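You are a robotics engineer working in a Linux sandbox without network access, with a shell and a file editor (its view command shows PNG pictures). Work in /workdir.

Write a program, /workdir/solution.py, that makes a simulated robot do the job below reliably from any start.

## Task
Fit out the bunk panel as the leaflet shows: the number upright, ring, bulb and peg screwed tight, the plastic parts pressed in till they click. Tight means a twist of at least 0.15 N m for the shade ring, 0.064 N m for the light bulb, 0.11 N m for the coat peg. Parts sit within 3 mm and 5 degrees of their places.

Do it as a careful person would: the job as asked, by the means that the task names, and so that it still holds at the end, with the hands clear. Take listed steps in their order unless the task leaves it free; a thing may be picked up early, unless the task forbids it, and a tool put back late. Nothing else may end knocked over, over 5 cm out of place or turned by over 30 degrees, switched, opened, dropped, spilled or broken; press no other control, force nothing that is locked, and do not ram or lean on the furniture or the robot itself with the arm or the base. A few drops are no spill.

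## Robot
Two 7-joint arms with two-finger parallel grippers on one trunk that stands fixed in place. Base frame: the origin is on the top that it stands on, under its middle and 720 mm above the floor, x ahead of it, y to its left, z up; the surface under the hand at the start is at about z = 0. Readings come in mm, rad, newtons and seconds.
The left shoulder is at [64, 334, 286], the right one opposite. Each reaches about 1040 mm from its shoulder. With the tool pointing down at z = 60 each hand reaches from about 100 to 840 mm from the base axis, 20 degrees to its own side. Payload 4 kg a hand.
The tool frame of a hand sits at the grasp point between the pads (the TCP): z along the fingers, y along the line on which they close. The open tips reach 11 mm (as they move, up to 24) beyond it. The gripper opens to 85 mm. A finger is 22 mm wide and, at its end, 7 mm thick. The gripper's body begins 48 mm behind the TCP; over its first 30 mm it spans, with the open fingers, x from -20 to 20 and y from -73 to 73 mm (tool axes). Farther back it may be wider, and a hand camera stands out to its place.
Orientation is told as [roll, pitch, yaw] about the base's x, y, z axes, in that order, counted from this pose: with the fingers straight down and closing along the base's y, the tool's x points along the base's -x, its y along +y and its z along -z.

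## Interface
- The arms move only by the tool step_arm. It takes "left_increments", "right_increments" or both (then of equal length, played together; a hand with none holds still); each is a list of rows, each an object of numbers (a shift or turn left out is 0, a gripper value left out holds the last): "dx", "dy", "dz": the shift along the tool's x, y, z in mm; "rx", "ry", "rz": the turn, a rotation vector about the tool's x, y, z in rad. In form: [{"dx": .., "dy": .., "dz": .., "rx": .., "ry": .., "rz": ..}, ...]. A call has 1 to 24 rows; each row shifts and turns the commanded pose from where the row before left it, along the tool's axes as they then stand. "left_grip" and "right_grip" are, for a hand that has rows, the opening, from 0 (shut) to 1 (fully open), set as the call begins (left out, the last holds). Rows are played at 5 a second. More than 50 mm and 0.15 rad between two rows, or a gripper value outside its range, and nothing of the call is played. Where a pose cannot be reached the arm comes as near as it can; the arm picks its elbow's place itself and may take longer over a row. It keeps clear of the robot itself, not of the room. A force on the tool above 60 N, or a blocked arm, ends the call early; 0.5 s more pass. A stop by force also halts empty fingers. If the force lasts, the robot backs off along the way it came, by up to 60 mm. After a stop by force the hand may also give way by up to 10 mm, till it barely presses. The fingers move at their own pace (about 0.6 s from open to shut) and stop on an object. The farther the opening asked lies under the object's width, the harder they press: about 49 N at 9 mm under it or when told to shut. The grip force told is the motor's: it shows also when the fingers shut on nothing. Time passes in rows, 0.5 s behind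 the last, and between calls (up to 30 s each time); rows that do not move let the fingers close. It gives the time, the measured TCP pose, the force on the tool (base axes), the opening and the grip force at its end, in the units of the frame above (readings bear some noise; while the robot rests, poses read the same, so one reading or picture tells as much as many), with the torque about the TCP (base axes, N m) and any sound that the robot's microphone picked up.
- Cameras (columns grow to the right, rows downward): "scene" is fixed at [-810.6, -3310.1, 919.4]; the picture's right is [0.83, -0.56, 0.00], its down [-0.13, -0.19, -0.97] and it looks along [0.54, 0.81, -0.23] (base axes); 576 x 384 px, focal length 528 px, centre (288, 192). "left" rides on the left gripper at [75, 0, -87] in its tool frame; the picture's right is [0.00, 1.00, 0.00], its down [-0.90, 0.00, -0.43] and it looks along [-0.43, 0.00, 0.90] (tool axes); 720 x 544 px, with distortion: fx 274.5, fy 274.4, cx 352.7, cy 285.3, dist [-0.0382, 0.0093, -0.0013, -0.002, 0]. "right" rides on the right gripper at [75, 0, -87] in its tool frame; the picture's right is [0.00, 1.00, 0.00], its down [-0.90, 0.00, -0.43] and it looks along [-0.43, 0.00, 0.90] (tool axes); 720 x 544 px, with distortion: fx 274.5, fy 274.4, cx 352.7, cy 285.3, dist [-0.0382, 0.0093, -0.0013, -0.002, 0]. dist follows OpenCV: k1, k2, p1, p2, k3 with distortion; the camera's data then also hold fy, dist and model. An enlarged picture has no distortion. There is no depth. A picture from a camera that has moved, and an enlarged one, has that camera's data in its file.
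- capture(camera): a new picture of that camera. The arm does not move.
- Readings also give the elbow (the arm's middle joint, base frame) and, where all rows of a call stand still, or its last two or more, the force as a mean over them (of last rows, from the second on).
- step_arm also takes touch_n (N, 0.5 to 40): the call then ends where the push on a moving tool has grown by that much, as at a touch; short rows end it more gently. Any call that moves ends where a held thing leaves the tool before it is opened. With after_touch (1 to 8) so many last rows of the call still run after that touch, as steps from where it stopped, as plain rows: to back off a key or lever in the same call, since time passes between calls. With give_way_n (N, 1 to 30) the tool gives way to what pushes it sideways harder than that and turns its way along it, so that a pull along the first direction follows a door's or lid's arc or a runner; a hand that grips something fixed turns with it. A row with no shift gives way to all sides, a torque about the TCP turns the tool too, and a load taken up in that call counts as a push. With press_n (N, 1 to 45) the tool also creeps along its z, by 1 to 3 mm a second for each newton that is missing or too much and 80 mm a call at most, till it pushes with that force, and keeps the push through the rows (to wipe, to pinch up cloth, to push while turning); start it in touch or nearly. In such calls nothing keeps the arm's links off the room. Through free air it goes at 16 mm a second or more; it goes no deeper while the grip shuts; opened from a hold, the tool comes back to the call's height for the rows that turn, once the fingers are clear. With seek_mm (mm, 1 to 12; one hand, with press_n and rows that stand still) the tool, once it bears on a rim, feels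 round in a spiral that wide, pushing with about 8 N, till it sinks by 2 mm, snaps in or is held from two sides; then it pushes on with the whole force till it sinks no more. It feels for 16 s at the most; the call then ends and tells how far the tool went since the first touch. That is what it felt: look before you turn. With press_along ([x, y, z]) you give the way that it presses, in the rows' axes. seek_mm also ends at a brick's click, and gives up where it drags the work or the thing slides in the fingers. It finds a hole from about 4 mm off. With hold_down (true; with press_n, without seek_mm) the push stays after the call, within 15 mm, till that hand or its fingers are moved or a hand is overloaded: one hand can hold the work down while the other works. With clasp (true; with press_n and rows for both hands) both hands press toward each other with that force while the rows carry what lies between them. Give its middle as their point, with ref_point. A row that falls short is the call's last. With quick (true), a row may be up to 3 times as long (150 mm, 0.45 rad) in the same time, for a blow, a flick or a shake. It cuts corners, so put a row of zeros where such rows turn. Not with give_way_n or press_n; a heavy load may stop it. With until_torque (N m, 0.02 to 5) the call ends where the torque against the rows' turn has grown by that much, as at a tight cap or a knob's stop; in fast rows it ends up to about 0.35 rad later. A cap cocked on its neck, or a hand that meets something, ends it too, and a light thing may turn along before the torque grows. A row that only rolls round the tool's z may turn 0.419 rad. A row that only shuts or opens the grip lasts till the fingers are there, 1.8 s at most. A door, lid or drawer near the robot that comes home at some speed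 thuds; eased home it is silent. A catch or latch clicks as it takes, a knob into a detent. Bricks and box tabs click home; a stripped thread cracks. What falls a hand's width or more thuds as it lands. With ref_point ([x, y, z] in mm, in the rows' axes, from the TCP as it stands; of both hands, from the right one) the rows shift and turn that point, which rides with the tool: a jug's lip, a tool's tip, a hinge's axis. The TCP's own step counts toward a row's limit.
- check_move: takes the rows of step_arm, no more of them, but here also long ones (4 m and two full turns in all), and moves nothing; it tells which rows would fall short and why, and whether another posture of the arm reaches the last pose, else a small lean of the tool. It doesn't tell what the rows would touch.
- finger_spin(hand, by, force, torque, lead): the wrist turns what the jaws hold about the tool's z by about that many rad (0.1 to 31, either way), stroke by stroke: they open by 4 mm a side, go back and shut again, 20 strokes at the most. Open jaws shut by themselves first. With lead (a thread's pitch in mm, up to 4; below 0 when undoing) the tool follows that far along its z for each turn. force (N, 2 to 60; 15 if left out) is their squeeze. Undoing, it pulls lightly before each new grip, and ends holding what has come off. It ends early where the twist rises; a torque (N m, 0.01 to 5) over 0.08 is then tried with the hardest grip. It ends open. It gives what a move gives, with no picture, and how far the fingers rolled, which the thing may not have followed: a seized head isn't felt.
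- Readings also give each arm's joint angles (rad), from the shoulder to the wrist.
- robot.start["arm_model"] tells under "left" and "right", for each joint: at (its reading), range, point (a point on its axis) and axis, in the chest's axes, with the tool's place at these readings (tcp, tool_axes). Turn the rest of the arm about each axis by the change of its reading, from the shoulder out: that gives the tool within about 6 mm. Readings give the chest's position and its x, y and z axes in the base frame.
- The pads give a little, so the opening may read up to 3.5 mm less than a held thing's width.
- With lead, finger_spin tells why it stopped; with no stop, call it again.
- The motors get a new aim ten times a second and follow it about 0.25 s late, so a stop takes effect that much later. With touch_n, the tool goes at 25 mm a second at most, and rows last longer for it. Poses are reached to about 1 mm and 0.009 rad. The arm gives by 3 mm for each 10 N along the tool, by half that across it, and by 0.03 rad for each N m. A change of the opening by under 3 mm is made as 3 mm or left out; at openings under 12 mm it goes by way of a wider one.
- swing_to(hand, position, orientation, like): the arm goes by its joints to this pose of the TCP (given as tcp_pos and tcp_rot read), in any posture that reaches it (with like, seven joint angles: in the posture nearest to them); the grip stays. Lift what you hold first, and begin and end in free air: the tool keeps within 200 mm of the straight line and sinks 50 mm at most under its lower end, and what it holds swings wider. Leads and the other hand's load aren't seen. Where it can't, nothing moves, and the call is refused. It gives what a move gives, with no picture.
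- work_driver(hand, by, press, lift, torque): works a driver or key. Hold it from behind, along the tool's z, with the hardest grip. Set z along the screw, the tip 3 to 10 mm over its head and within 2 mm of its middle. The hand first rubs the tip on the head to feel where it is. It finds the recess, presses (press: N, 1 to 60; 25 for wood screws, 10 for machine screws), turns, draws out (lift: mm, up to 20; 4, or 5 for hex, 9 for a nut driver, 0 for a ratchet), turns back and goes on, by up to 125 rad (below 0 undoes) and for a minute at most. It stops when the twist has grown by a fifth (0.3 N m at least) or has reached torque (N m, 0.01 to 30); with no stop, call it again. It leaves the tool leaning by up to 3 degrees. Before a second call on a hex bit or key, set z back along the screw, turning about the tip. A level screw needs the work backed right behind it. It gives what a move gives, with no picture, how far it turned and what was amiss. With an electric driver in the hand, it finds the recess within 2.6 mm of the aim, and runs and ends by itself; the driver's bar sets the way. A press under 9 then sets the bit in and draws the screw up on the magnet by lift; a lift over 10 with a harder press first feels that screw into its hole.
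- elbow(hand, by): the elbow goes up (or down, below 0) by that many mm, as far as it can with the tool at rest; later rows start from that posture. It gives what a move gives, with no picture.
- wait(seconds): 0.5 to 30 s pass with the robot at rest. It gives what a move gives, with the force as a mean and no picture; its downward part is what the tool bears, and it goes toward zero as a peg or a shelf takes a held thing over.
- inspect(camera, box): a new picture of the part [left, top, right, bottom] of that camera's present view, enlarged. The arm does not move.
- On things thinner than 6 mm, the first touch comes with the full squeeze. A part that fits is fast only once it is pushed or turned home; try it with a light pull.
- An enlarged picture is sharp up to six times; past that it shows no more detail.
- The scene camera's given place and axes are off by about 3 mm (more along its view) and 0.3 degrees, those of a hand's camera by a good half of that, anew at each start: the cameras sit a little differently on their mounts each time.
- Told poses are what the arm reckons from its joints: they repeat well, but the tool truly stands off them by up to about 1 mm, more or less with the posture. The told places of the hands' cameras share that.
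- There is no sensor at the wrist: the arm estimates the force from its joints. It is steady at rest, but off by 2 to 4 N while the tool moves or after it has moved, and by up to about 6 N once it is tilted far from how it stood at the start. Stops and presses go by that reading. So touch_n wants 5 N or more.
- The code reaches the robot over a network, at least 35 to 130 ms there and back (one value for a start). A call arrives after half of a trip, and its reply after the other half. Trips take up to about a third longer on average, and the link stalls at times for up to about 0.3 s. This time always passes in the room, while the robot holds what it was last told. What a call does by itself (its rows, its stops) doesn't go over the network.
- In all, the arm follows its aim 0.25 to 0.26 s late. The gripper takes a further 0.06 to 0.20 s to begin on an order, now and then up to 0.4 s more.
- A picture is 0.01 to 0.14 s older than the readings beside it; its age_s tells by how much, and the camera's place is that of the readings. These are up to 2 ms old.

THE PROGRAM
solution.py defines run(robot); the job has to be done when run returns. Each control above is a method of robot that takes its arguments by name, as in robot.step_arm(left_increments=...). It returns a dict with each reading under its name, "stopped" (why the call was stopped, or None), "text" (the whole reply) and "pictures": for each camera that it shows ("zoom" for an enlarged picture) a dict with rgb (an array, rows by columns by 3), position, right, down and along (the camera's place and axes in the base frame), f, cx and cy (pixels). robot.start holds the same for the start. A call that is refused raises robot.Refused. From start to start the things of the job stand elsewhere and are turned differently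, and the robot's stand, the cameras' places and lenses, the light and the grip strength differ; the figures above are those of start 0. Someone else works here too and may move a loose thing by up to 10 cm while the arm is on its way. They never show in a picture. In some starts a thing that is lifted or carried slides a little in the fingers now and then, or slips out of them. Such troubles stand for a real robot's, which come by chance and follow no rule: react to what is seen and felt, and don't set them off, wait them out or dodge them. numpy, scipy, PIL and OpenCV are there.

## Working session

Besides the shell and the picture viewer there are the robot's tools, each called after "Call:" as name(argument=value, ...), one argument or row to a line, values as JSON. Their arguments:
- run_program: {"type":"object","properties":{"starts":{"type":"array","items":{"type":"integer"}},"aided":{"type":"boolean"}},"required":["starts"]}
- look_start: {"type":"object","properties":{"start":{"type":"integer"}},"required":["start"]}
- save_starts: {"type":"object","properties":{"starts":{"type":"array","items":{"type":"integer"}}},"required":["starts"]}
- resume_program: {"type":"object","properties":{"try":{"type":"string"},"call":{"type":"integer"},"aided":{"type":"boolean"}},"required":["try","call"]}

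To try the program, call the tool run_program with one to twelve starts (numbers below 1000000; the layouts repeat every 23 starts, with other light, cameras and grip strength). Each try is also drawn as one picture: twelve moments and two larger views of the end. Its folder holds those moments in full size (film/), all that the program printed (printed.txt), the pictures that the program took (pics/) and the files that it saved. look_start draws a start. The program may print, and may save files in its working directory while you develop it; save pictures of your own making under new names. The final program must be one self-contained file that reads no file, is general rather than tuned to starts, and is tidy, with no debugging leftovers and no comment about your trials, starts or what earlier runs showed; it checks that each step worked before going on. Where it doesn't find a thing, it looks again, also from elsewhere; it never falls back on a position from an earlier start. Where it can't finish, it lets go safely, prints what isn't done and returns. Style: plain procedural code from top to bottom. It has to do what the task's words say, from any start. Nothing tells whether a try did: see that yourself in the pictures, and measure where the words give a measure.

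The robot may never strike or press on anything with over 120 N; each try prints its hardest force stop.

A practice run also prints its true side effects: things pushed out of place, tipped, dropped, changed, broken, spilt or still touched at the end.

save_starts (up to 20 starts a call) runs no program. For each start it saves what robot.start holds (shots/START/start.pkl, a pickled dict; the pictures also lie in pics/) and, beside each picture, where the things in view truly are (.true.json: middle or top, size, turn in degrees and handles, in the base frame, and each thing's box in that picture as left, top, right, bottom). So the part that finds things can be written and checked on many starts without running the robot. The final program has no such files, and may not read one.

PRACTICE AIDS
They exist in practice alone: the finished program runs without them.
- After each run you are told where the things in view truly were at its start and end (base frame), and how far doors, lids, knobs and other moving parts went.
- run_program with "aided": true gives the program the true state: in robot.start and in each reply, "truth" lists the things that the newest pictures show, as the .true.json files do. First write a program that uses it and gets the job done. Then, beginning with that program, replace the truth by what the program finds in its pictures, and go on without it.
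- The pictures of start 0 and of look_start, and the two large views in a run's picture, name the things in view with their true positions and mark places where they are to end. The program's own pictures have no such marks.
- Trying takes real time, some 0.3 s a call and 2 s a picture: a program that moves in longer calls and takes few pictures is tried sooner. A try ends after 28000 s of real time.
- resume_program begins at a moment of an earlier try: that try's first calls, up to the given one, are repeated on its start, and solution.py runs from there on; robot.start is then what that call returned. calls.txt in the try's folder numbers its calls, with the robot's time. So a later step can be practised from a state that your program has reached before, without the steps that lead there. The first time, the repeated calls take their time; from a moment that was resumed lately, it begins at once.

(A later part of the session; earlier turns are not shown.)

Call:
run_program(
  starts=[94,106,107,108,109,110,111,112,113,114,115,116],
)

```text
start 94: the program ran to its end; ended at 1635 s after 684 calls; force stops 0; side effects: none; picture: runs/040_start94/film.png
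truly, at the start (base frame, mm): bunk panel middle [241.0, 107.0, 18.0], turned -21.0 degrees; lamp shade middle [380.0, -414.0, 7.0], turned 113.0 degrees; shelf bracket middle [213.0, 517.0, 40.0], turned -86.0 degrees; shelf bracket middle [218.0, 437.0, 40.0], turned -86.0 degrees; phone ledge middle [307.0, 453.0, 38.0], turned -86.0 degrees; lamp holder middle [172.0, -400.0, 24.0], turned -68.0 degrees; shade ring middle [321.0, 650.0, 11.0], turned -2.0 degrees; light bulb middle [266.0, -146.0, 18.0], turned -68.0 degrees; module frame middle [119.0, -127.0, 9.0], turned -62.0 degrees; touch switch module middle [354.0, -181.0, 12.0], turned -179.0 degrees; wide port module middle [509.0, -77.0, 12.0], turned 31.0 degrees; slim port module middle [527.0, -232.0, 12.0], turned -63.0 degrees; cover plate middle [245.0, -270.0, 6.0], turned 87.0 degrees; bulb stand middle [375.0, -107.0, 11.0], turned -90.0 degrees; leaflet middle [562.0, 179.0, 133.0], turned -86.0 degrees; slotted block middle [257.0, 450.0, 9.0], turned -86.0 degrees
truly, at the end (base frame, mm): bunk panel middle [241.0, 107.0, 18.0], turned -21.0 degrees; lamp shade middle [165.0, 184.0, 39.0], turned -170.0 degrees; shelf bracket middle [143.0, 88.0, 45.0], turned -20.0 degrees; shelf bracket middle [302.0, 29.0, 45.0], turned -20.0 degrees; phone ledge middle [228.0, 74.0, 58.0], turned -20.0 degrees; lamp holder middle [166.0, 184.0, 34.0], turned -21.0 degrees; shade ring middle [166.0, 184.0, 45.0], turned 0.0 degrees; light bulb middle [166.0, 184.0, 76.0], turned -22.0 degrees; module frame middle [325.0, 127.0, 19.0], turned -21.0 degrees; touch switch module middle [298.0, 137.0, 29.0], turned -21.0 degrees; wide port module middle [325.0, 127.0, 29.0], turned -21.0 degrees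; slim port module middle [352.0, 116.0, 29.0], turned 160.0 degrees; cover plate middle [325.0, 127.0, 33.0], turned 160.0 degrees; bed number tile middle [232.0, 164.0, 24.0], turned -21.0 degrees; coat peg middle [214.0, 34.0, 44.0], turned -135.0 degrees; slotted block middle [257.0, 450.0, 9.0], turned -86.0 degrees
All parts are fitted.

start 106: the program ran to its end; ended at 1457 s after 646 calls; force stops 0; side effects: none; picture: runs/040_start106/film.png
truly, at the start (base frame, mm): bunk panel middle [289.0, 0.0, 18.0], turned -89.0 degrees; lamp shade middle [465.0, -494.0, 7.0], turned 81.0 degrees; shelf bracket middle [188.0, 410.0, 40.0], turned -95.0 degrees; shelf bracket middle [181.0, 330.0, 40.0], turned -95.0 degrees; phone ledge middle [272.0, 332.0, 38.0], turned -95.0 degrees; lamp holder middle [510.0, -262.0, 24.0], turned 85.0 degrees; shade ring middle [356.0, 489.0, 11.0], turned -76.0 degrees; light bulb middle [320.0, -270.0, 18.0], turned 86.0 degrees; module frame middle [199.0, -399.0, 9.0], turned 179.0 degrees; touch switch module middle [333.0, -416.0, 12.0], turned -117.0 degrees; wide port module middle [61.0, -83.0, 12.0], turned -153.0 degrees; cover plate middle [184.0, -287.0, 6.0], turned -109.0 degrees; bed number tile middle [379.0, -517.0, 12.0], turned -122.0 degrees; leaflet middle [570.0, 88.0, 133.0], turned -91.0 degrees; bulb stand middle [375.0, -207.0, 11.0], turned -90.0 degrees; slotted block middle [222.0, 337.0, 9.0], turned -95.0 degrees
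truly, at the end (base frame, mm): bunk panel middle [288.0, 1.0, 18.0], turned -89.0 degrees; lamp shade middle [332.0, 99.0, 39.0], turned 148.0 degrees; shelf bracket middle [235.0, 85.0, 45.0], turned -89.0 degrees; shelf bracket middle [238.0, -85.0, 45.0], turned -89.0 degrees; phone ledge middle [253.0, 0.0, 58.0], turned -89.0 degrees; lamp holder middle [333.0, 100.0, 34.0], turned 91.0 degrees; shade ring middle [333.0, 100.0, 45.0], turned -154.0 degrees; light bulb middle [333.0, 100.0, 76.0], turned 108.0 degrees; touch switch module middle [337.0, -41.0, 29.0], turned -89.0 degrees; wide port module middle [337.0, -70.0, 29.0], turned -89.0 degrees; slim port module middle [338.0, -99.0, 29.0], turned 91.0 degrees; cover plate middle [337.0, -70.0, 33.0], turned 91.0 degrees; bed number tile middle [338.0, 30.0, 24.0], turned -89.0 degrees; coat peg middle [210.0, 0.0, 44.0], turned 32.0 degrees; slotted block middle [222.0, 337.0, 9.0], turned -95.0 degrees
Trying again: no way to take the frame.
Trying again: no way to take the frame.
Trying again: the fingers missed the peg.
All parts are fitted.

start 107: the program ran to its end; ended at 1382 s after 608 calls; force stops 0; side effects: none; picture: runs/040_start107/film.png
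truly, at the start (base frame, mm): bunk panel middle [311.0, -87.0, 18.0], turned -92.0 degrees; lamp shade middle [465.0, -436.0, 7.0], turned 156.0 degrees; shelf bracket middle [217.0, 276.0, 40.0], turned -92.0 degrees; shelf bracket middle [214.0, 196.0, 40.0], turned -92.0 degrees; phone ledge middle [304.0, 203.0, 38.0], turned -92.0 degrees; shade ring middle [107.0, 146.0, 11.0], turned -100.0 degrees; module frame middle [213.0, -333.0, 9.0], turned -87.0 degrees; touch switch module middle [153.0, -204.0, 12.0], turned -179.0 degrees; wide port module middle [143.0, -49.0, 12.0], turned -139.0 degrees; slim port module middle [95.0, -143.0, 12.0], turned -171.0 degrees; cover plate middle [326.0, -551.0, 6.0], turned 146.0 degrees; bed number tile middle [479.0, -332.0, 12.0], turned 52.0 degrees; coat peg middle [467.0, 232.0, 14.0], turned 38.0 degrees; leaflet middle [602.0, -74.0, 133.0], turned -95.0 degrees; bulb stand middle [375.0, -307.0, 11.0], turned -90.0 degrees; slotted block middle [254.0, 205.0, 9.0], turned -92.0 degrees
truly, at the end (base frame, mm): bunk panel middle [311.0, -88.0, 18.0], turned -92.0 degrees; lamp shade middle [359.0, 9.0, 39.0], turned -111.0 degrees; shelf bracket middle [262.0, -1.0, 45.0], turned -92.0 degrees; shelf bracket middle [257.0, -171.0, 45.0], turned -92.0 degrees; phone ledge middle [275.0, -87.0, 58.0], turned -92.0 degrees; lamp holder middle [360.0, 9.0, 34.0], turned -92.0 degrees; shade ring middle [360.0, 9.0, 45.0], turned -126.0 degrees; light bulb middle [360.0, 9.0, 76.0], turned -32.0 degrees; touch switch module middle [357.0, -132.0, 29.0], turned 88.0 degrees; wide port module middle [357.0, -161.0, 29.0], turned -91.0 degrees; slim port module middle [356.0, -190.0, 29.0], turned 88.0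 degrees; cover plate middle [357.0, -161.0, 33.0], turned -92.0 degrees; bed number tile middle [362.0, -61.0, 24.0], turned -92.0 degrees; coat peg middle [233.0, -85.0, 44.0], turned -141.0 degrees; bulb stand middle [380.0, -305.0, 11.0], turned -90.0 degrees
All parts are fitted.

start 108: the program ran to its end; ended at 1470 s after 622 calls; force stops 0; side effects: none; picture: runs/040_start108/film.png
truly, at the start (base frame, mm): bunk panel middle [271.0, 62.0, 18.0], turned -90.0 degrees; lamp shade middle [416.0, -385.0, 7.0], turned -164.0 degrees; shelf bracket middle [214.0, 457.0, 40.0], turned -105.0 degrees; shelf bracket middle [194.0, 379.0, 40.0], turned -105.0 degrees; phone ledge middle [284.0, 366.0, 38.0], turned -105.0 degrees; lamp holder middle [399.0, -151.0, 24.0], turned -82.0 degrees; shade ring middle [436.0, 443.0, 11.0], turned 14.0 degrees; light bulb middle [330.0, -405.0, 18.0], turned 30.0 degrees; cover plate middle [199.0, -413.0, 6.0], turned 113.0 degrees; bed number tile middle [459.0, -223.0, 12.0], turned -31.0 degrees; coat peg middle [437.0, 543.0, 14.0], turned 105.0 degrees; leaflet middle [523.0, 104.0, 133.0], turned -92.0 degrees; bulb stand middle [325.0, -157.0, 11.0], turned -90.0 degrees; slotted block middle [235.0, 379.0, 9.0], turned -105.0 degrees
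truly, at the end (base frame, mm): bunk panel middle [264.0, 67.0, 18.0], turned -95.0 degrees; lamp shade middle [318.0, 160.0, 39.0], turned -97.0 degrees; shelf bracket middle [220.0, 157.0, 45.0], turned -95.0 degrees; shelf bracket middle [204.0, -13.0, 45.0], turned -95.0 degrees; phone ledge middle [228.0, 71.0, 58.0], turned -95.0 degrees; lamp holder middle [319.0, 161.0, 34.0], turned -95.0 degrees; shade ring middle [319.0, 161.0, 45.0], turned -53.0 degrees; light bulb middle [319.0, 161.0, 76.0], turned -65.0 degrees; touch switch module middle [308.0, 20.0, 29.0], turned 85.0 degrees; wide port module middle [306.0, -9.0, 29.0], turned -95.0 degrees; slim port module middle [303.0, -38.0, 29.0], turned 85.0 degrees; cover plate middle [306.0, -9.0, 33.0], turned -95.0 degrees; bed number tile middle [316.0, 91.0, 24.0], turned -95.0 degrees; coat peg middle [186.0, 74.0, 44.0], turned 6.0 degrees; slotted block middle [234.0, 379.0, 9.0], turned -105.0 degrees
Trying again: the fingers missed the frame.
All parts are fitted.

start 109: the program ran to its end; ended at 1522 s after 669 calls; force stops 0; side effects: none; picture: runs/040_start109/film.png
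truly, at the start (base frame, mm): bunk panel middle [224.0, 72.0, 18.0], turned 8.0 degrees; lamp shade middle [434.0, -311.0, 7.0], turned -60.0 degrees; shelf bracket middle [189.0, 468.0, 40.0], turned -95.0 degrees; shelf bracket middle [181.0, 389.0, 40.0], turned -95.0 degrees; phone ledge middle [272.0, 390.0, 38.0], turned -95.0 degrees; lamp holder middle [329.0, -180.0, 24.0], turned 116.0 degrees; shade ring middle [437.0, 483.0, 11.0], turned 79.0 degrees; light bulb middle [446.0, -140.0, 18.0], turned 82.0 degrees; module frame middle [222.0, -136.0, 9.0], turned -89.0 degrees; wide port module middle [154.0, -173.0, 12.0], turned -71.0 degrees; slim port module middle [294.0, -108.0, 12.0], turned 11.0 degrees; cover plate middle [188.0, -325.0, 6.0], turned 168.0 degrees; bed number tile middle [322.0, -308.0, 12.0], turned 149.0 degrees; coat peg middle [351.0, 319.0, 14.0], turned 59.0 degrees; leaflet middle [582.0, 110.0, 133.0], turned -92.0 degrees; bulb stand middle [375.0, -107.0, 11.0], turned -90.0 degrees
truly, at the end (base frame, mm): bunk panel middle [223.0, 71.0, 18.0], turned 9.0 degrees; lamp shade middle [118.0, 101.0, 39.0], turned 25.0 degrees; shelf bracket middle [146.0, 6.0, 45.0], turned 9.0 degrees; shelf bracket middle [314.0, 33.0, 45.0], turned 9.0 degrees; phone ledge middle [228.0, 35.0, 58.0], turned 9.0 degrees; lamp holder middle [119.0, 102.0, 34.0], turned -171.0 degrees; shade ring middle [119.0, 102.0, 45.0], turned 77.0 degrees; light bulb middle [119.0, 102.0, 76.0], turned 24.0 degrees; touch switch module middle [258.0, 125.0, 29.0], turned -171.0 degrees; wide port module middle [286.0, 129.0, 30.0], turned 9.0 degrees; slim port module middle [315.0, 134.0, 29.0], turned -171.0 degrees; cover plate middle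 [286.0, 130.0, 33.0], turned -171.0 degrees; bed number tile middle [187.0, 116.0, 24.0], turned 9.0 degrees; coat peg middle [235.0, -6.0, 44.0], turned -152.0 degrees; slotted block middle [221.0, 395.0, 9.0], turned -96.0 degrees
Trying again: the fingers missed the ring.
Trying again: the right bracket does not sit in its place.
All parts are fitted.

start 110: the program ran to its end; ended at 1450 s after 640 calls; force stops 0; side effects: none; picture: runs/040_start110/film.png
truly, at the start (base frame, mm): bunk panel middle [312.0, 216.0, 18.0], turned -90.0 degrees; lamp shade middle [586.0, -71.0, 7.0], turned -166.0 degrees; shelf bracket middle [309.0, 597.0, 40.0], turned -99.0 degrees; shelf bracket middle [296.0, 518.0, 40.0], turned -99.0 degrees; phone ledge middle [386.0, 513.0, 38.0], turned -99.0 degrees; lamp holder middle [378.0, -131.0, 24.0], turned -134.0 degrees; shade ring middle [207.0, 594.0, 11.0], turned -162.0 degrees; light bulb middle [303.0, -25.0, 25.0], turned 3.0 degrees; module frame middle [254.0, -146.0, 9.0], turned 9.0 degrees; touch switch module middle [464.0, -269.0, 12.0], turned 152.0 degrees; wide port module middle [167.0, 131.0, 12.0], turned -41.0 degrees; slim port module middle [395.0, -205.0, 12.0], turned 178.0 degrees; cover plate middle [132.0, -122.0, 6.0], turned 105.0 degrees; bed number tile middle [339.0, -299.0, 12.0], turned -123.0 degrees; coat peg middle [171.0, 463.0, 14.0], turned -122.0 degrees; slotted block middle [337.0, 521.0, 9.0], turned -99.0 degrees
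truly, at the end (base frame, mm): bunk panel middle [311.0, 219.0, 18.0], turned -89.0 degrees; lamp shade middle [355.0, 318.0, 39.0], turned -130.0 degrees; shelf bracket middle [258.0, 303.0, 45.0], turned -89.0 degrees; shelf bracket middle [260.0, 132.0, 45.0], turned -89.0 degrees; phone ledge middle [275.0, 218.0, 58.0], turned -89.0 degrees; lamp holder middle [355.0, 317.0, 34.0], turned -89.0 degrees; shade ring middle [355.0, 317.0, 45.0], turned 140.0 degrees; light bulb middle [355.0, 317.0, 76.0], turned 21.0 degrees; touch switch module middle [359.0, 176.0, 29.0], turned 91.0 degrees; wide port module middle [360.0, 147.0, 29.0], turned -89.0 degrees; slim port module middle [361.0, 118.0, 29.0], turned -89.0 degrees; cover plate middle [360.0, 147.0, 33.0], turned 91.0 degrees; bed number tile middle [360.0, 247.0, 24.0], turned -89.0 degrees; coat peg middle [233.0, 217.0, 44.0], turned -84.0 degrees; slotted block middle [337.0, 521.0, 9.0], turned -99.0 degrees
Trying again: the frame does not sit in its place.
Trying again: the right arm did not get through (stopped in row 1 (right hand): the held thing left the tool; the commanded pose is now the measured one).
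All parts are fitted.

start 111: the program ran to its end; ended at 1519 s after 670 calls; force stops 0; side effects: none; picture: runs/040_start111/film.png
truly, at the start (base frame, mm): bunk panel middle [298.0, 105.0, 18.0], turned -89.0 degrees; lamp shade middle [310.0, -353.0, 7.0], turned -4.0 degrees; shelf bracket middle [234.0, 483.0, 40.0], turned -91.0 degrees; shelf bracket middle [233.0, 403.0, 40.0], turned -91.0 degrees; phone ledge middle [323.0, 412.0, 38.0], turned -91.0 degrees; lamp holder middle [400.0, -197.0, 24.0], turned -89.0 degrees; shade ring middle [432.0, 371.0, 11.0], turned -159.0 degrees; light bulb middle [441.0, -99.0, 17.0], turned 38.0 degrees; touch switch module middle [551.0, -304.0, 12.0], turned 104.0 degrees; wide port module middle [124.0, 78.0, 12.0], turned 8.0 degrees; slim port module middle [470.0, -227.0, 12.0], turned 7.0 degrees; cover plate middle [293.0, -211.0, 6.0], turned -1.0 degrees; bed number tile middle [286.0, -120.0, 12.0], turned -129.0 degrees; bulb stand middle [381.0, -115.0, 11.0], turned -76.0 degrees; slotted block middle [273.0, 413.0, 9.0], turned -91.0 degrees; leaflet middle [602.0, 102.0, 133.0], turned -87.0 degrees
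truly, at the end (base frame, mm): bunk panel middle [296.0, 106.0, 18.0], turned -89.0 degrees; lamp shade middle [340.0, 204.0, 39.0], turned 39.0 degrees; shelf bracket middle [243.0, 190.0, 45.0], turned -89.0 degrees; shelf bracket middle [246.0, 20.0, 45.0], turned -89.0 degrees; phone ledge middle [260.0, 106.0, 58.0], turned -89.0 degrees; lamp holder middle [340.0, 205.0, 34.0], turned 1.0 degrees; shade ring middle [340.0, 205.0, 45.0], turned 159.0 degrees; light bulb middle [340.0, 205.0, 76.0], turned -174.0 degrees; module frame middle [345.0, 35.0, 19.0], turned -89.0 degrees; touch switch module middle [345.0, 64.0, 29.0], turned 91.0 degrees; wide port module middle [345.0, 35.0, 29.0], turned 91.0 degrees; slim port module middle [345.0, 6.0, 29.0], turned -89.0 degrees; cover plate middle [345.0, 35.0, 33.0], turned 91.0 degrees; bed number tile middle [346.0, 135.0, 24.0], turned -89.0 degrees; coat peg middle [218.0, 105.0, 44.0], turned -13.0 degrees; slotted block middle [273.0, 413.0, 9.0], turned -91.0 degrees
Trying again: the left arm did not get through (stopped in row 7 (left hand): the held thing left the tool; the commanded pose is now the measured one).
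Trying again: the left arm did not get through (stopped in row 13 (left hand): the held thing left the tool; the commanded pose is now the measured one).
All parts are fitted.

start 112: the program ran to its end; ended at 1470 s after 627 calls; force stops 0; side effects: none; picture: runs/040_start112/film.png
truly, at the start (base frame, mm): bunk panel middle [259.0, 48.0, 18.0], turned -4.0 degrees; lamp shade middle [62.0, -158.0, 7.0], turned 49.0 degrees; shelf bracket middle [248.0, 369.0, 40.0], turned -88.0 degrees; shelf bracket middle [251.0, 289.0, 40.0], turned -88.0 degrees; phone ledge middle [341.0, 303.0, 38.0], turned -88.0 degrees; lamp holder middle [494.0, -274.0, 24.0], turned 20.0 degrees; shade ring middle [407.0, 444.0, 11.0], turned -8.0 degrees; light bulb middle [392.0, -111.0, 18.0], turned 86.0 degrees; module frame middle [239.0, -163.0, 9.0], turned -23.0 degrees; touch switch module middle [162.0, -392.0, 12.0], turned 12.0 degrees; wide port module middle [404.0, -294.0, 12.0], turned 165.0 degrees; slim port module middle [425.0, -414.0, 12.0], turned -8.0 degrees; cover plate middle [296.0, -319.0, 6.0], turned 100.0 degrees; bed number tile middle [232.0, -489.0, 12.0], turned -172.0 degrees; coat peg middle [427.0, 281.0, 14.0], turned -61.0 degrees; slotted block middle [291.0, 301.0, 9.0], turned -88.0 degrees
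truly, at the end (base frame, mm): bunk panel middle [260.0, 51.0, 18.0], turned -5.0 degrees; lamp shade middle [166.0, 106.0, 39.0], turned -155.0 degrees; shelf bracket middle [171.0, 7.0, 45.0], turned -5.0 degrees; shelf bracket middle [340.0, -9.0, 45.0], turned -5.0 degrees; phone ledge middle [257.0, 15.0, 58.0], turned -5.0 degrees; lamp holder middle [166.0, 106.0, 34.0], turned 85.0 degrees; shade ring middle [166.0, 106.0, 45.0], turned -89.0 degrees; light bulb middle [166.0, 106.0, 76.0], turned 116.0 degrees; touch switch module middle [307.0, 95.0, 29.0], turned -5.0 degrees; wide port module middle [336.0, 92.0, 29.0], turned -6.0 degrees; slim port module middle [365.0, 89.0, 29.0], turned -6.0 degrees; cover plate middle [336.0, 92.0, 33.0], turned 175.0 degrees; bed number tile middle [237.0, 103.0, 24.0], turned -5.0 degrees; coat peg middle [252.0, -27.0, 44.0], turned -173.0 degrees; slotted block middle [290.0, 301.0, 9.0], turned -88.0 degrees
Trying again: the fingers missed the shade.
All parts are fitted.

start 113: the program ran to its end; ended at 1243 s after 534 calls; force stops 0; side effects: none; picture: runs/040_start113/film.png
truly, at the start (base frame, mm): bunk panel middle [303.0, 105.0, 18.0], turned -92.0 degrees; lamp shade middle [336.0, -181.0, 7.0], turned -9.0 degrees; shelf bracket middle [191.0, 483.0, 40.0], turned -98.0 degrees; shelf bracket middle [180.0, 404.0, 40.0], turned -98.0 degrees; phone ledge middle [271.0, 401.0, 38.0], turned -98.0 degrees; lamp holder middle [485.0, -197.0, 24.0], turned -164.0 degrees; light bulb middle [420.0, -101.0, 17.0], turned -57.0 degrees; module frame middle [223.0, -182.0, 9.0], turned -89.0 degrees; touch switch module middle [123.0, 71.0, 12.0], turned 57.0 degrees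; wide port module middle [144.0, -23.0, 12.0], turned -51.0 degrees; slim port module middle [39.0, -103.0, 12.0], turned 82.0 degrees; cover plate middle [200.0, -357.0, 6.0], turned -30.0 degrees; bed number tile middle [383.0, -269.0, 12.0], turned -163.0 degrees; coat peg middle [303.0, 605.0, 14.0], turned 132.0 degrees; leaflet middle [570.0, 162.0, 133.0], turned -86.0 degrees; bulb stand middle [375.0, -107.0, 11.0], turned -90.0 degrees
truly, at the end (base frame, mm): bunk panel middle [302.0, 106.0, 18.0], turned -92.0 degrees; lamp shade middle [351.0, 203.0, 39.0], turned 39.0 degrees; shelf bracket middle [253.0, 193.0, 45.0], turned -92.0 degrees; shelf bracket middle [247.0, 23.0, 45.0], turned -92.0 degrees; phone ledge middle [266.0, 107.0, 58.0], turned -92.0 degrees; lamp holder middle [351.0, 203.0, 34.0], turned -92.0 degrees; shade ring middle [351.0, 203.0, 45.0], turned -38.0 degrees; light bulb middle [351.0, 203.0, 76.0], turned -129.0 degrees; touch switch module middle [349.0, 62.0, 29.0], turned 89.0 degrees; wide port module middle [348.0, 33.0, 29.0], turned 88.0 degrees; slim port module middle [347.0, 3.0, 29.0], turned 88.0 degrees; cover plate middle [348.0, 33.0, 33.0], turned -92.0 degrees; bed number tile middle [353.0, 132.0, 24.0], turned -92.0 degrees; coat peg middle [224.0, 108.0, 44.0], turned 33.0 degrees; slotted block middle [221.0, 408.0, 9.0], turned -98.0 degrees
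All parts are fitted.

start 114: the program ran to its end; ended at 1326 s after 560 calls; force stops 0; side effects: none; picture: runs/040_start114/film.png
truly, at the start (base frame, mm): bunk panel middle [295.0, 100.0, 18.0], turned -90.0 degrees; lamp shade middle [351.0, -218.0, 7.0], turned -176.0 degrees; shelf bracket middle [256.0, 459.0, 40.0], turned -90.0 degrees; shelf bracket middle [255.0, 379.0, 40.0], turned -90.0 degrees; phone ledge middle [345.0, 389.0, 38.0], turned -90.0 degrees; lamp holder middle [423.0, -132.0, 24.0], turned -95.0 degrees; shade ring middle [483.0, 339.0, 11.0], turned -49.0 degrees; light bulb middle [348.0, -113.0, 42.0], turned -55.0 degrees; module frame middle [106.0, -108.0, 9.0], turned -167.0 degrees; touch switch module middle [377.0, -323.0, 12.0], turned 172.0 degrees; wide port module middle [422.0, -251.0, 12.0], turned 62.0 degrees; slim port module middle [109.0, 107.0, 12.0], turned 101.0 degrees; cover plate middle [236.0, -294.0, 6.0], turned 10.0 degrees; bed number tile middle [496.0, -254.0, 12.0], turned 126.0 degrees; bulb stand middle [348.0, -113.0, 11.0], turned -55.0 degrees; leaflet middle [593.0, 39.0, 133.0], turned -87.0 degrees
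truly, at the end (base frame, mm): bunk panel middle [295.0, 101.0, 18.0], turned -90.0 degrees; lamp shade middle [341.0, 199.0, 39.0], turned -157.0 degrees; shelf bracket middle [243.0, 186.0, 45.0], turned -90.0 degrees; shelf bracket middle [243.0, 16.0, 45.0], turned -90.0 degrees; phone ledge middle [259.0, 101.0, 58.0], turned -90.0 degrees; lamp holder middle [342.0, 199.0, 34.0], turned -91.0 degrees; shade ring middle [342.0, 199.0, 45.0], turned -84.0 degrees; light bulb middle [342.0, 199.0, 76.0], turned -33.0 degrees; module frame middle [343.0, 29.0, 19.0], turned -90.0 degrees; touch switch module middle [343.0, 58.0, 29.0], turned 89.0 degrees; wide port module middle [343.0, 29.0, 29.0], turned -90.0 degrees; slim port module middle [343.0, 0.0, 29.0], turned 90.0 degrees; cover plate middle [343.0, 29.0, 33.0], turned 90.0 degrees; bed number tile middle [345.0, 129.0, 24.0], turned -90.0 degrees; coat peg middle [217.0, 101.0, 44.0], turned -165.0 degrees; slotted block middle [295.0, 389.0, 9.0], turned -90.0 degrees
All parts are fitted.

start 115: the program ran to its end; ended at 1433 s after 644 calls; force stops 0; side effects: none; picture: runs/040_start115/film.png
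truly, at the start (base frame, mm): bunk panel middle [343.0, -208.0, 18.0], turned -92.0 degrees; lamp shade middle [547.0, -604.0, 7.0], turned 98.0 degrees; shelf bracket middle [131.0, 159.0, 40.0], turned -71.0 degrees; shelf bracket middle [157.0, 83.0, 40.0], turned -71.0 degrees; phone ledge middle [239.0, 122.0, 38.0], turned -71.0 degrees; lamp holder middle [499.0, -502.0, 24.0], turned -171.0 degrees; shade ring middle [298.0, 297.0, 11.0], turned -37.0 degrees; light bulb middle [55.0, -154.0, 18.0], turned -164.0 degrees; module frame middle [295.0, -553.0, 9.0], turned -3.0 degrees; touch switch module middle [329.0, -698.0, 12.0], turned -82.0 degrees; wide port module middle [406.0, -665.0, 12.0], turned -70.0 degrees; bed number tile middle [301.0, -415.0, 12.0], turned -104.0 degrees; coat peg middle [447.0, 141.0, 14.0], turned -174.0 degrees; leaflet middle [618.0, -173.0, 133.0], turned -88.0 degrees; bulb stand middle [375.0, -407.0, 11.0], turned -90.0 degrees
truly, at the end (base frame, mm): bunk panel middle [342.0, -207.0, 18.0], turned -92.0 degrees; lamp shade middle [391.0, -111.0, 39.0], turned 159.0 degrees; shelf bracket middle [292.0, -120.0, 45.0], turned -92.0 degrees; shelf bracket middle [287.0, -290.0, 45.0], turned -92.0 degrees; phone ledge middle [305.0, -206.0, 58.0], turned -92.0 degrees; lamp holder middle [391.0, -111.0, 34.0], turned -92.0 degrees; shade ring middle [391.0, -111.0, 45.0], turned -95.0 degrees; light bulb middle [391.0, -111.0, 76.0], turned 71.0 degrees; module frame middle [387.0, -281.0, 19.0], turned -92.0 degrees; touch switch module middle [388.0, -252.0, 29.0], turned -92.0 degrees; wide port module middle [387.0, -281.0, 30.0], turned 88.0 degrees; slim port module middle [386.0, -310.0, 30.0], turned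 -92.0 degrees; cover plate middle [387.0, -281.0, 33.0], turned -92.0 degrees; bed number tile middle [393.0, -181.0, 24.0], turned -92.0 degrees; coat peg middle [264.0, -205.0, 44.0], turned -146.0 degrees; bulb stand middle [376.0, -407.0, 11.0], turned -90.0 degrees
All parts are fitted.

start 116: the program ran to its end; ended at 1538 s after 690 calls; force stops 0; side effects: none; picture: runs/040_start116/film.png
truly, at the start (base frame, mm): bunk panel middle [300.0, 202.0, 18.0], turned 96.0 degrees; lamp shade middle [552.0, -42.0, 7.0], turned 161.0 degrees; shelf bracket middle [221.0, 570.0, 40.0], turned -86.0 degrees; shelf bracket middle [227.0, 490.0, 40.0], turned -86.0 degrees; phone ledge middle [316.0, 506.0, 38.0], turned -86.0 degrees; lamp holder middle [300.0, -40.0, 24.0], turned -69.0 degrees; shade ring middle [105.0, 687.0, 11.0], turned 124.0 degrees; light bulb middle [225.0, -170.0, 18.0], turned -95.0 degrees; module frame middle [123.0, -62.0, 9.0], turned -151.0 degrees; touch switch module middle [399.0, -221.0, 12.0], turned 41.0 degrees; wide port module middle [295.0, -115.0, 12.0], turned 72.0 degrees; slim port module middle [145.0, 56.0, 12.0], turned 88.0 degrees; cover plate middle [75.0, -195.0, 6.0], turned -12.0 degrees; bed number tile middle [322.0, -297.0, 12.0], turned 59.0 degrees; coat peg middle [417.0, 398.0, 14.0], turned -117.0 degrees; bulb stand middle [375.0, -7.0, 11.0], turned -90.0 degrees
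truly, at the end (base frame, mm): bunk panel middle [300.0, 201.0, 18.0], turned 95.0 degrees; lamp shade middle [262.0, 99.0, 39.0], turned -160.0 degrees; shelf bracket middle [359.0, 121.0, 45.0], turned 95.0 degrees; shelf bracket middle [344.0, 290.0, 45.0], turned 95.0 degrees; phone ledge middle [335.0, 204.0, 58.0], turned 95.0 degrees; lamp holder middle [262.0, 99.0, 34.0], turned -85.0 degrees; shade ring middle [262.0, 99.0, 45.0], turned -18.0 degrees; light bulb middle [262.0, 99.0, 76.0], turned -35.0 degrees; touch switch module middle [248.0, 240.0, 29.0], turned 95.0 degrees; wide port module middle [246.0, 269.0, 29.0], turned 95.0 degrees; slim port module middle [243.0, 298.0, 29.0], turned 94.0 degrees; cover plate middle [246.0, 269.0, 33.0], turned 95.0 degrees; bed number tile middle [252.0, 169.0, 24.0], turned 95.0 degrees; coat peg middle [377.0, 208.0, 44.0], turned 30.0 degrees; slotted block middle [266.0, 502.0, 9.0], turned -86.0 degrees
Trying again: the left arm did not get through (stopped in row 5 (left hand): the held thing left the tool; the commanded pose is now the measured one).
All parts are fitted.
```

```bash
cd /workdir; ls runs | tail -14; for s in 109 115; do echo == $s; grep -i "click" runs/040_start$s/log.txt | cut -c1-200 | head -14; done
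```

```text
034_start98
034_start99
040_start106
040_start107
040_start108
040_start109
040_start110
040_start111
040_start112
040_start113
040_start114
040_start115
040_start116
040_start94
== 109
== 115
```

View /workdir/runs/040_start109/film.png

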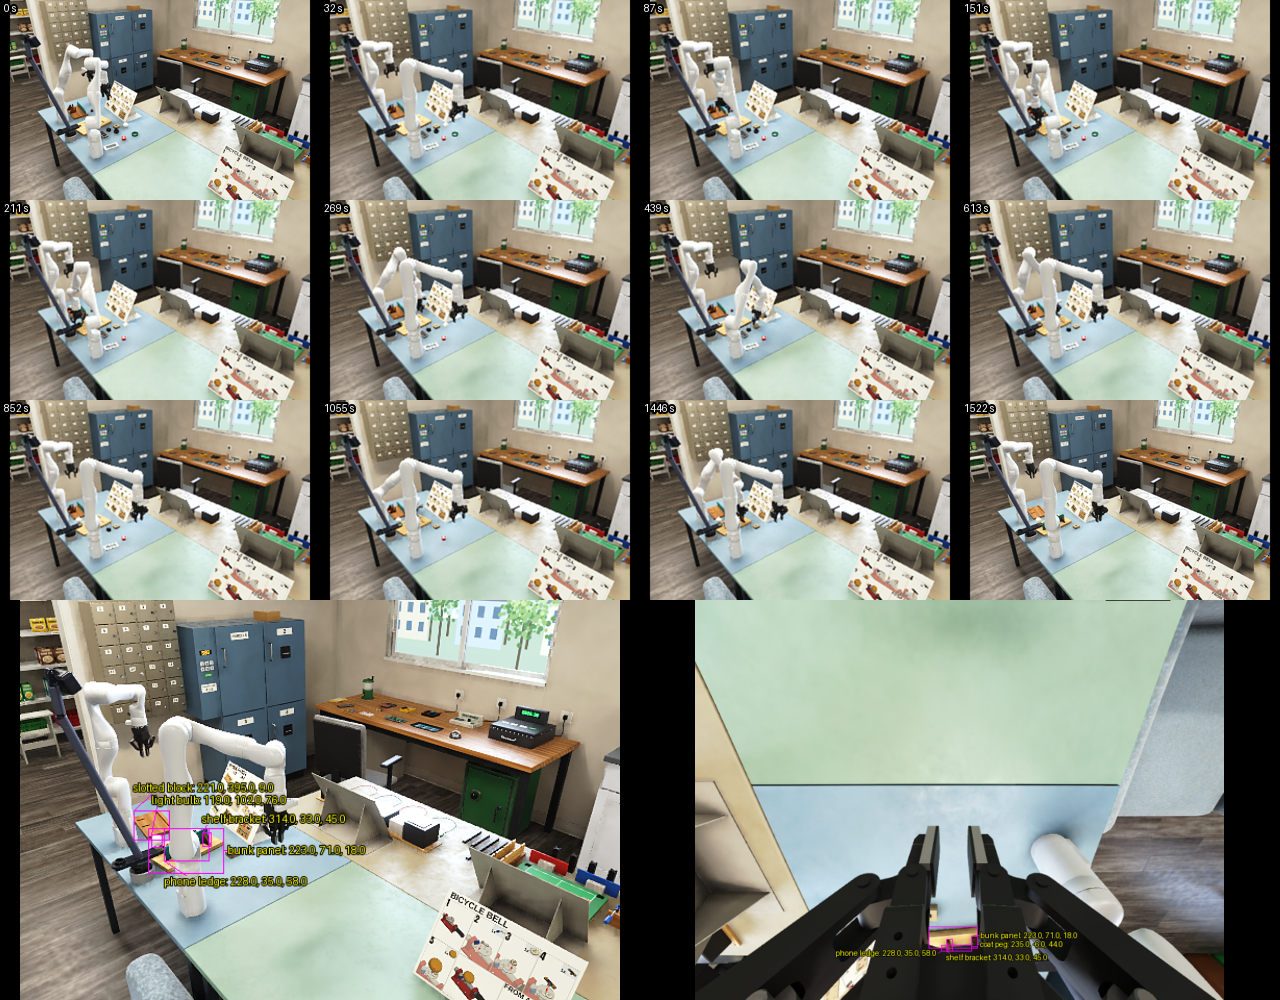

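```bash
cd /workdir; cat dev/log.py | head -80; for s in 109 115; do echo == $s; grep -i "sound\|clic\|snap" runs/040_start$s/log.txt | cut -c1-200 | head -14; done
```

```text
# ================= development only
import warnings; warnings.simplefilter("ignore")
import time as _time, traceback as _tb, pickle as _pickle, os as _os
_LOG=open('log.txt','w'); _N=[0]; _K=[0]; _T=[0.0]
def note(*a):
    print('[%d %.0f]'%(_N[0],_T[0]),*a,file=_LOG,flush=True)
def _fmt(T):
    if T is None: return 'None'
    e=Rotation.from_matrix(T[:3,:3]).as_euler('xyz',degrees=True); return '(%.1f %.1f %.1f | %.1f %.1f %.1f)'%(*T[:3,3],*e)
_call=call
def call(job,control,**k):
    _N[0]+=1
    hand=k.get('hand') or ('left' if 'left_increments' in k else 'right')
    opts={a:(round(b,3) if isinstance(b,float) else b) for a,b in k.items() if not a.endswith('increments') and a not in('hand','position','orientation','like','press_along')}
    try: r=_call(job,control,**k)
    except Exception as e:
        note('  REFUSED',control,opts,e); raise
    _T[0]=r['time']
    extra={a:b for a,b in r.items() if not a.startswith(('left','right','chest','head')) and a not in('text','time','pictures','stopped','truth') and b}
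    rel=''
    if job.held is not None and 'panel' in job.places: rel=' part'+_fmt(inverse(job.places['panel'])@held_pose(job))
    quiet=control=='swing_to' or not opts
    note('    .' if quiet and not r['stopped'] and not extra else '   ',control,hand[0],len(k.get(hand+'_increments',[])),opts,'->',r[hand+'_tcp_pos'],'F',r[hand+'_wrist_force'],'M',r[hand+'_torque'],'gap',r[hand+'_finger_gap'],r[hand+'_grip_force'],rel,(r['stopped'] or '')[:100].replace('the force on the tool changed by as much as was asked','touch').split(';')[0],{a:b for a,b in extra.items() if not a.startswith('stopped')} or '')
    if control=='finger_spin' or 'seek_mm' in k or 'sound' in r['text'] or 'click' in r['text']:
        note('      TEXT',' | '.join(l for l in r['text'].split('\n') if not l.startswith(('left_','right_','chest','time'))))
    return r
_take_picture=take_picture
def take_picture(job,hand,*a,**k):
    _N[0]+=1; p=_take_picture(job,hand,*a,**k); p.n=_N[0]; note('    . picture',hand[0],'f %.0f'%p.f); return p
def _overlay(tag,pic,items,others=()):
    im=np.ascontiguousarray(pic.rgb[:,:,::-1].astype(np.uint8))
    for m,T in items:
        P,n,w=visible_edges(m,T,pic,[o for o in others if o[0] is not m or distance(o[1],T)>1])
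        for p,ww in zip(project(pic,apply(T,P)),w):
            cv2.circle(im,tuple((p*8).round().astype(int).tolist()),5,(255,0,255) if ww==1 else (0,255,255),-1,cv2.LINE_AA,3)
    cv2.imwrite('o%03d_%s.jpg'%(pic.n,tag.replace(' ','_')),im,[1,88])
_measure=measure; _LAST=[0]
def measure(*a,**k):
    r=_measure(*a,**k); _LAST[0]=max(_LAST[0],r[1]); return r
def _traced(name,after=None,before=None):
    f=globals()[name]
    def g(job,*a,**k):
        t=_time.process_time(); _LAST[0]=0
        b=before(job,*a) if before else None
        try: r=f(job,*a,**k)
        except Trouble as e:
            note(name,'TROUBLE',e); raise
        if after: note(name,after(job,r,b,*a),'cpu %.1f'%(_time.process_time()-t))
        return r
    globals()[name]=g
def _plan(job,r,b,name,pose):
    if r is None: return name+' None'
    g=base_pose(job,r.base)@r.seat
    return '%s %s cost %.1f open %.0f lean %.0f/%.0f base %s from %s to %s'%(name,r.hand,r.cost,r.opening,np.degrees(lean_of(pose@r.grip)),np.degrees(lean_of(g@r.grip)),r.base,_fmt(pose),_fmt(g))
for _f in ('take','line_up','set_down','seat_part','recover','travel'): _traced(_f,None)
_traced('look_from_aside',lambda job,r,b,name:'%s %s %s'%(name,name in job.read,_fmt(job.places[name])))
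_pf=plan_fitting
_traced('plan_staging',_plan)
def _seen(job,r,b,name,pic):
    _overlay('seen_'+name,pic,[(SHAPES[name],job.places[name])],scenery(job,name))
    return '%s %s agree %.2f %s -> %s'%(name,r,_LAST[0],_fmt(b),_fmt(job.places[name]))
_traced('seen_again',_seen,lambda job,name,pic:job.places[name])
def _held(job,r,b,pic):
    _overlay('held_'+job.held.name,pic,[(SHAPES[job.held.name],held_pose(job))],scenery(job))
    return '%s agree %.2f change in tool %s'%(job.held.name,_LAST[0],_fmt(shift(*(inverse(job.held.grip)-inverse(b))[:3,3])@turn(Z,0)@_rot(inverse(job.held.grip)@b)))
def _rot(T):
    T=T.copy(); T[:3,3]=0; return T
_traced('measure_held',_held,lambda job,pic:job.held.grip)
def _base(job,r,b,base,pic,slack):
    h=[(SHAPES[job.held.name],held_pose(job))] if job.held else []
    _overlay('base_'+(job.held.name if h else ''),pic,h+[(assembly(job) if base=='panel' else SHAPES[base],job.places[base])],h+scenery(job,base,*(job.fitted if base=='panel' else [])))
    return '%s agree %.2f change %s'%(base,_LAST[0],_fmt(inverse(b)@job.places[base]))
_traced('measure_base',_base,lambda job,base,pic,slack:job.places[base])
_traced('approach',lambda job,r,b,name:_plan(job,r,b,name,job.places[name]))
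_traced('find_again',lambda job,r,b,name:name+_fmt(job.places[name]))
_traced('first_look',lambda job,r,b:'\n'+'\n'.join('   %s %s'%(k,_fmt(v)) for k,v in job.places.items())+'\n'+str({h:_fmt(e) for h,e in job.camera_error.items()})+' missing %s'%[k for k in SHAPES if k not in job.places])
def _save(job,tag):
    d={k:v for k,v in vars(job).items() if k not in('robot','readings')}
== 109
[68 175]     step_arm r 6 {'press_n': 45, 'give_way_n': 3} -> [120.4, 101.9, 81.6] F [-0.2, -4.5, 45.0] M [0.15, -0.14, -0.05] gap 0.0 33.8   {'heard': 'snap'}
[284 740]     step_arm r 6 {'press_n': 30, 'give_way_n': 3} -> [300.5, 130.0, 50.0] F [-0.6, -4.2, 28.3] M [0.3, 0.28, -0.13] gap 0.0 33.6   {'heard': 'snap'}
[293 754]     step_arm r 6 {'press_n': 30, 'give_way_n': 3} -> [257.6, 123.7, 67.3] F [0.2, -6.6, 29.5] M [0.43, 0.38, -0.03] gap 0.0 34.0   {'heard': 'snap'}
[339 834]     step_arm r 6 {'press_n': 30, 'give_way_n': 3} -> [286.0, 127.9, 58.3] F [0.3, -3.2, 28.8] M [0.0, 0.32, -0.08] gap 31.9 43.4  part(71.7 48.2 14.2 | -1.2 0.6 180.0)  {'heard': 'snap'}
[389 927]     step_arm l 6 {'press_n': 30, 'give_way_n': 3} -> [313.5, 133.8, 58.2] F [-1.3, 1.2, 29.0] M [0.28, 0.55, -0.01] gap 31.9 43.7  part(100.6 48.4 13.7 | 0.1 -0.1 -179.9)  {'heard': 'snap'}
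[428 998]     step_arm l 6 {'press_n': 30, 'give_way_n': 3} -> [285.1, 129.4, 49.9] F [0.2, 2.3, 28.6] M [0.25, 0.58, 0.03] gap 58.1 43.2  part(71.7 48.3 26.9 | 0.0 0.1 -0.1)  {'heard': 'snap'}
[524 1280]     step_arm r 6 {'press_n': 30, 'give_way_n': 3} -> [187.0, 115.6, 50.6] F [0.0, -4.4, 29.7] M [0.16, 0.28, -0.03] gap 36.0 44.1  part(-27.7 50.1 11.6 | 0.2 -0.2 0.1)  {'heard': 'snap'}
== 115
[70 180]     step_arm r 6 {'press_n': 45, 'give_way_n': 3} -> [391.3, -110.9, 82.1] F [-4.0, 0.3, 44.7] M [-0.28, -0.04, 0.41] gap 0.0 35.1   {'heard': 'snap'}
[326 784]     step_arm r 6 {'press_n': 30, 'give_way_n': 3} -> [387.9, -295.0, 50.5] F [-6.4, 0.8, 29.5] M [-0.11, -0.21, 0.19] gap 0.0 34.6   {'heard': 'snap'}
[336 798]     step_arm r 6 {'press_n': 30, 'give_way_n': 3} -> [388.7, -251.9, 67.9] F [-5.9, 1.4, 29.6] M [-0.15, 0.16, 0.07] gap 0.0 34.5   {'heard': 'snap'}
[389 899]     step_arm r 4 {'press_n': 18, 'give_way_n': 3} -> [387.4, -279.9, 58.5] F [-3.2, 0.2, 16.5] M [0.05, -0.29, 0.35] gap 32.0 45.0  part(71.9 47.9 14.3 | -0.9 1.4 179.3)  {'heard': 'snap'}
[436 979]     step_arm r 6 {'press_n': 15, 'give_way_n': 3} -> [386.8, -311.0, 58.8] F [-2.3, -1.9, 13.1] M [0.14, -0.23, 0.22] gap 32.0 44.8  part(101.3 47.8 14.8 | -0.1 0.5 -0.1)  {'heard': 'snap'}
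[485 1053]     step_arm r 6 {'press_n': 30, 'give_way_n': 3} -> [387.8, -281.0, 61.8] F [-6.1, -0.2, 30.0] M [0.27, -0.21, 0.02] gap 38.7 8.8   {'heard': 'snap'}
[567 1304]     step_arm r 6 {'press_n': 15, 'give_way_n': 3} -> [392.9, -180.5, 49.3] F [-4.6, -2.5, 15.8] M [0.28, -0.28, 0.11] gap 35.8 45.4  part(-27.5 50.3 10.6 | 0.1 0.3 -0.0)  {'heard': 'snap'}
```

```bash
cd /workdir; sed -n 95,143p src/d_kin.py; sed -n 150,280p src/e_travel.py
```

```text
    return np.array(job.readings[hand + "_joint angles"])


def finger_gap(job, hand):
    return job.readings[hand + "_finger_gap"]


def rows_between(start, goal, pace):
    """Rows for a straight move, each at most `pace` mm long."""
    way, rotation = goal[:3, 3] - start[:3, 3], rotation_between(start, goal)
    count = int(max(1, np.ceil(np.linalg.norm(way) / pace), np.ceil(np.linalg.norm(rotation) / 0.12)))
    rows = []
    for i in range(count):
        axes = (start @ turn(rotation, i / count))[:3, :3]
        values = np.r_[axes.T @ way, rotation] / count
        rows.append(dict(zip(("dx", "dy", "dz", "rx", "ry", "rz"), values.tolist())))
    return rows


def play(job, hand, rows, opening=None, **options):
    """Play rows on one hand, with the fingers set to `opening` mm. Gives the last reply."""
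    if opening is not None:
        options[hand + "_grip"] = float(np.clip(opening / 85, 0, 1))
    for i in range(0, len(rows), 24):
        reply = call(job, "step_arm", **{hand + "_increments": rows[i:i + 24]}, **options)
        if reply["stopped"]:
            break
    return reply


def move(job, hand, goal, pace=35.0, **options):
    return play(job, hand, rows_between(tool_pose(job, hand), goal, pace), **options)


def set_fingers(job, hand, opening):
    return play(job, hand, [{}] * 3, opening)


def swing(job, hand, joints):
    """Go by the joints into this posture. Tells whether the robot found a way."""
    goal = forward(job, hand, joints)[1]
    angles = Rotation.from_matrix((goal @ DOWN)[:3, :3]).as_euler("xyz")
    try:
        reply = call(job, "swing_to", hand=hand, position=goal[:3, 3].tolist(), orientation=angles.tolist(),
                     like=joints.tolist())
    except job.robot.Refused:
        return False
    through(reply, hand)
    return True
    inward = unit((shoulder(job, hand) - apply(pose, [0, 0, -HAND_LENGTH])) * [1, 1, 0])
    for pull in (0, 50, 100, 170, -50):
        if posture(job, hand, shift(*(pull * inward)) @ pose) is not None:
            return shift(*(pull * inward)) @ pose
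    return pose


def go(job, hand, goal, **options):
    """A straight move that has to get through."""
    for slack in (0.2, 2.0):
        if distance(tool_pose(job, hand), goal) > slack or angle_between(tool_pose(job, hand), goal) > slack / 70:
            through(move(job, hand, goal, **options), hand)
    if distance(tool_pose(job, hand), goal) > 8:
        raise Trouble(f"the {hand} arm did not get there")


def lowest(job, hand, tool, spheres, margin):
    """The least height at which the tool, turned as it is, has this much room at its place."""
    tool = shift(z=margin - over_table(tool, spheres)) @ tool
    while tool[2, 3] < 420:
        lack = margin - room_at(job, hand, tool, spheres)
        if lack < 1:
            return tool[2, 3]
        tool = shift(z=np.clip(lack, 8, 60)) @ tool
    return np.inf


def low_way(job, hand, goal, spheres, margin):
    """Tool poses that lead round things, or just over them, to the goal. None if there is no such way."""
    start, joints = tool_pose(job, hand), joints_now(job, hand)
    last, way = posture(job, hand, goal, joints), (goal[:3, 3] - start[:3, 3]) * [1, 1, 0]
    count = int(max(np.linalg.norm(way) / 25, np.abs(last - joints).max() / 0.13)) + 2
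    lanes = np.arange(-6, 7)
    poses = np.empty((count, len(lanes), 4, 4))
    for i, share in enumerate(np.linspace(0, 1, count)):
        turned = {0: start, count - 1: goal}.get(i, forward(job, hand, joints + share * (last - joints))[1])
        for k, lane in enumerate(lanes):
            poses[i, k] = turned
            poses[i, k, :3, 3] = start[:3, 3] + share * way + 30 * lane * unit(np.cross(Z, way))
            in_reach = abs(lane) <= min(i, count - 1 - i)
            poses[i, k, 2, 3] = lowest(job, hand, poses[i, k], spheres, margin) if in_reach else np.inf
    change = np.abs(lanes[:, None] - lanes)
    change = np.where(change > 1, np.inf, 12.0 * change)
    totals = [poses[0, :, 2, 3]]
    for heights in poses[1:, :, 2, 3]:
        totals.append(heights + (totals[-1] + change).min(axis=1))
    if totals[-1].min() == np.inf:
        return None
    chosen = [totals[-1].argmin()]
    for total in totals[-2::-1]:
        chosen.insert(0, (total + change[chosen[0]]).argmin())
    path, steps = poses[np.arange(count), chosen], np.abs(np.arange(count)[:, None] - np.arange(count))
    path[:, 2, 3] = (np.maximum(path[:, 2, 3], np.r_[start[2, 3], np.zeros(count - 2), goal[2, 3]])
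                     - 25 * np.maximum(steps - 1, 0)).max(axis=1)
    return path


def creep(job, hand, goal, margin=14):
    """Bring the tool to a pose by a low way with this much room. Tells whether there was one.

    The elbow drifts aside as the tool turns, so the way is split into legs and the elbow raised between them.
    """
    spheres, joints = carried_spheres(job, hand), joints_now(job, hand)
    path, legs = low_way(job, hand, goal, spheres, margin), [[]]
    if path is None or straight_way(job, hand, joints, tool_pose(job, hand), path[0], spheres, 3) is None:
        return False
    for pose in path:
        joints = follow(job, hand, joints, pose)
        if joints is None or room_at(job, hand, pose, spheres, joints=joints) < margin / 2:
            return False
        legs[-1].append(pose)
        upright = follow(job, hand, joints, pose, elbow_up=True) if abs(joints[2]) > 0.4 else None
        if upright is not None:
            joints = upright
            legs.append([])
    if straight_way(job, hand, joints, path[-1], goal, spheres, 3) is None:
        return False
    legs[-1].append(goal)
    for leg in legs:
        if leg is not legs[0]:
            through(call(job, "elbow", hand=hand, by=300), hand)
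        steps = zip([tool_pose(job, hand), *leg], leg)
        through(play(job, hand, [row for a, b in steps for row in rows_between(a, b, 36)]), hand)
    go(job, hand, goal)
    return True


def fly(job, hand, goal, height, margin=18, tries=0):
    """Rise toward this height, swing over with this much room and come down to a pose. Tells whether it could."""
    spheres = carried_spheres(job, hand)

    def highest(pose, joints):
        for level in np.arange(height, pose[2, 3], -30):
            up = raised(job, hand, pose, level)
            there = straight_way(job, hand, joints, pose, up, spheres)
            if there is not None and room_at(job, hand, up, spheres, joints=there) > margin:
                return up, there
        return pose, joints

    up, first = highest(tool_pose(job, hand), joints_now(job, hand))
    _, last = highest(goal, posture(job, hand, goal, first if job.held else None))
    route = swing_route(job, hand, first, last, spheres, margin, tries)
    if route is None:
        return False
    go(job, hand, up)
    if not swing_along(job, hand, route):
        return False
    go(job, hand, goal)
    return True


def travel(job, hand, goal):
    """Bring the tool to this pose by a clear way, with the other arm parked. A held part is carried low."""
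    other = other_hand(hand)
    if goal is not PARKED[hand] and distance(tool_pose(job, other), PARKED[other]) > 20:
        travel(job, other, PARKED[other])
    start, joints, laden = tool_pose(job, hand), joints_now(job, hand), job.held is not None and job.held.hand == hand
    wanted = posture(job, hand, goal, joints if laden else None)
    if wanted is None:
        raise Trouble(f"the {hand} arm does not reach")
    if np.abs(wanted - joints).max() < 1.0 and not (laden and distance(start, goal) > 40):
        last = straight_way(job, hand, joints, start, goal, carried_spheres(job, hand))
        if last is not None and (laden or np.abs(wanted - last).max() < 0.3):
            return go(job, hand, goal)
    if not (laden and creep(job, hand, goal)
            or any(fly(job, hand, goal, height) for height in (0, 70, 100, 130, 170, 220, 280, 340))
            or any(fly(job, hand, goal, height, margin, 600) for height, margin in ((130, 18), (100, 12), (0, 7)))
            or creep(job, hand, goal)):
        raise Trouble(f"no clear way for the {hand} arm")
```

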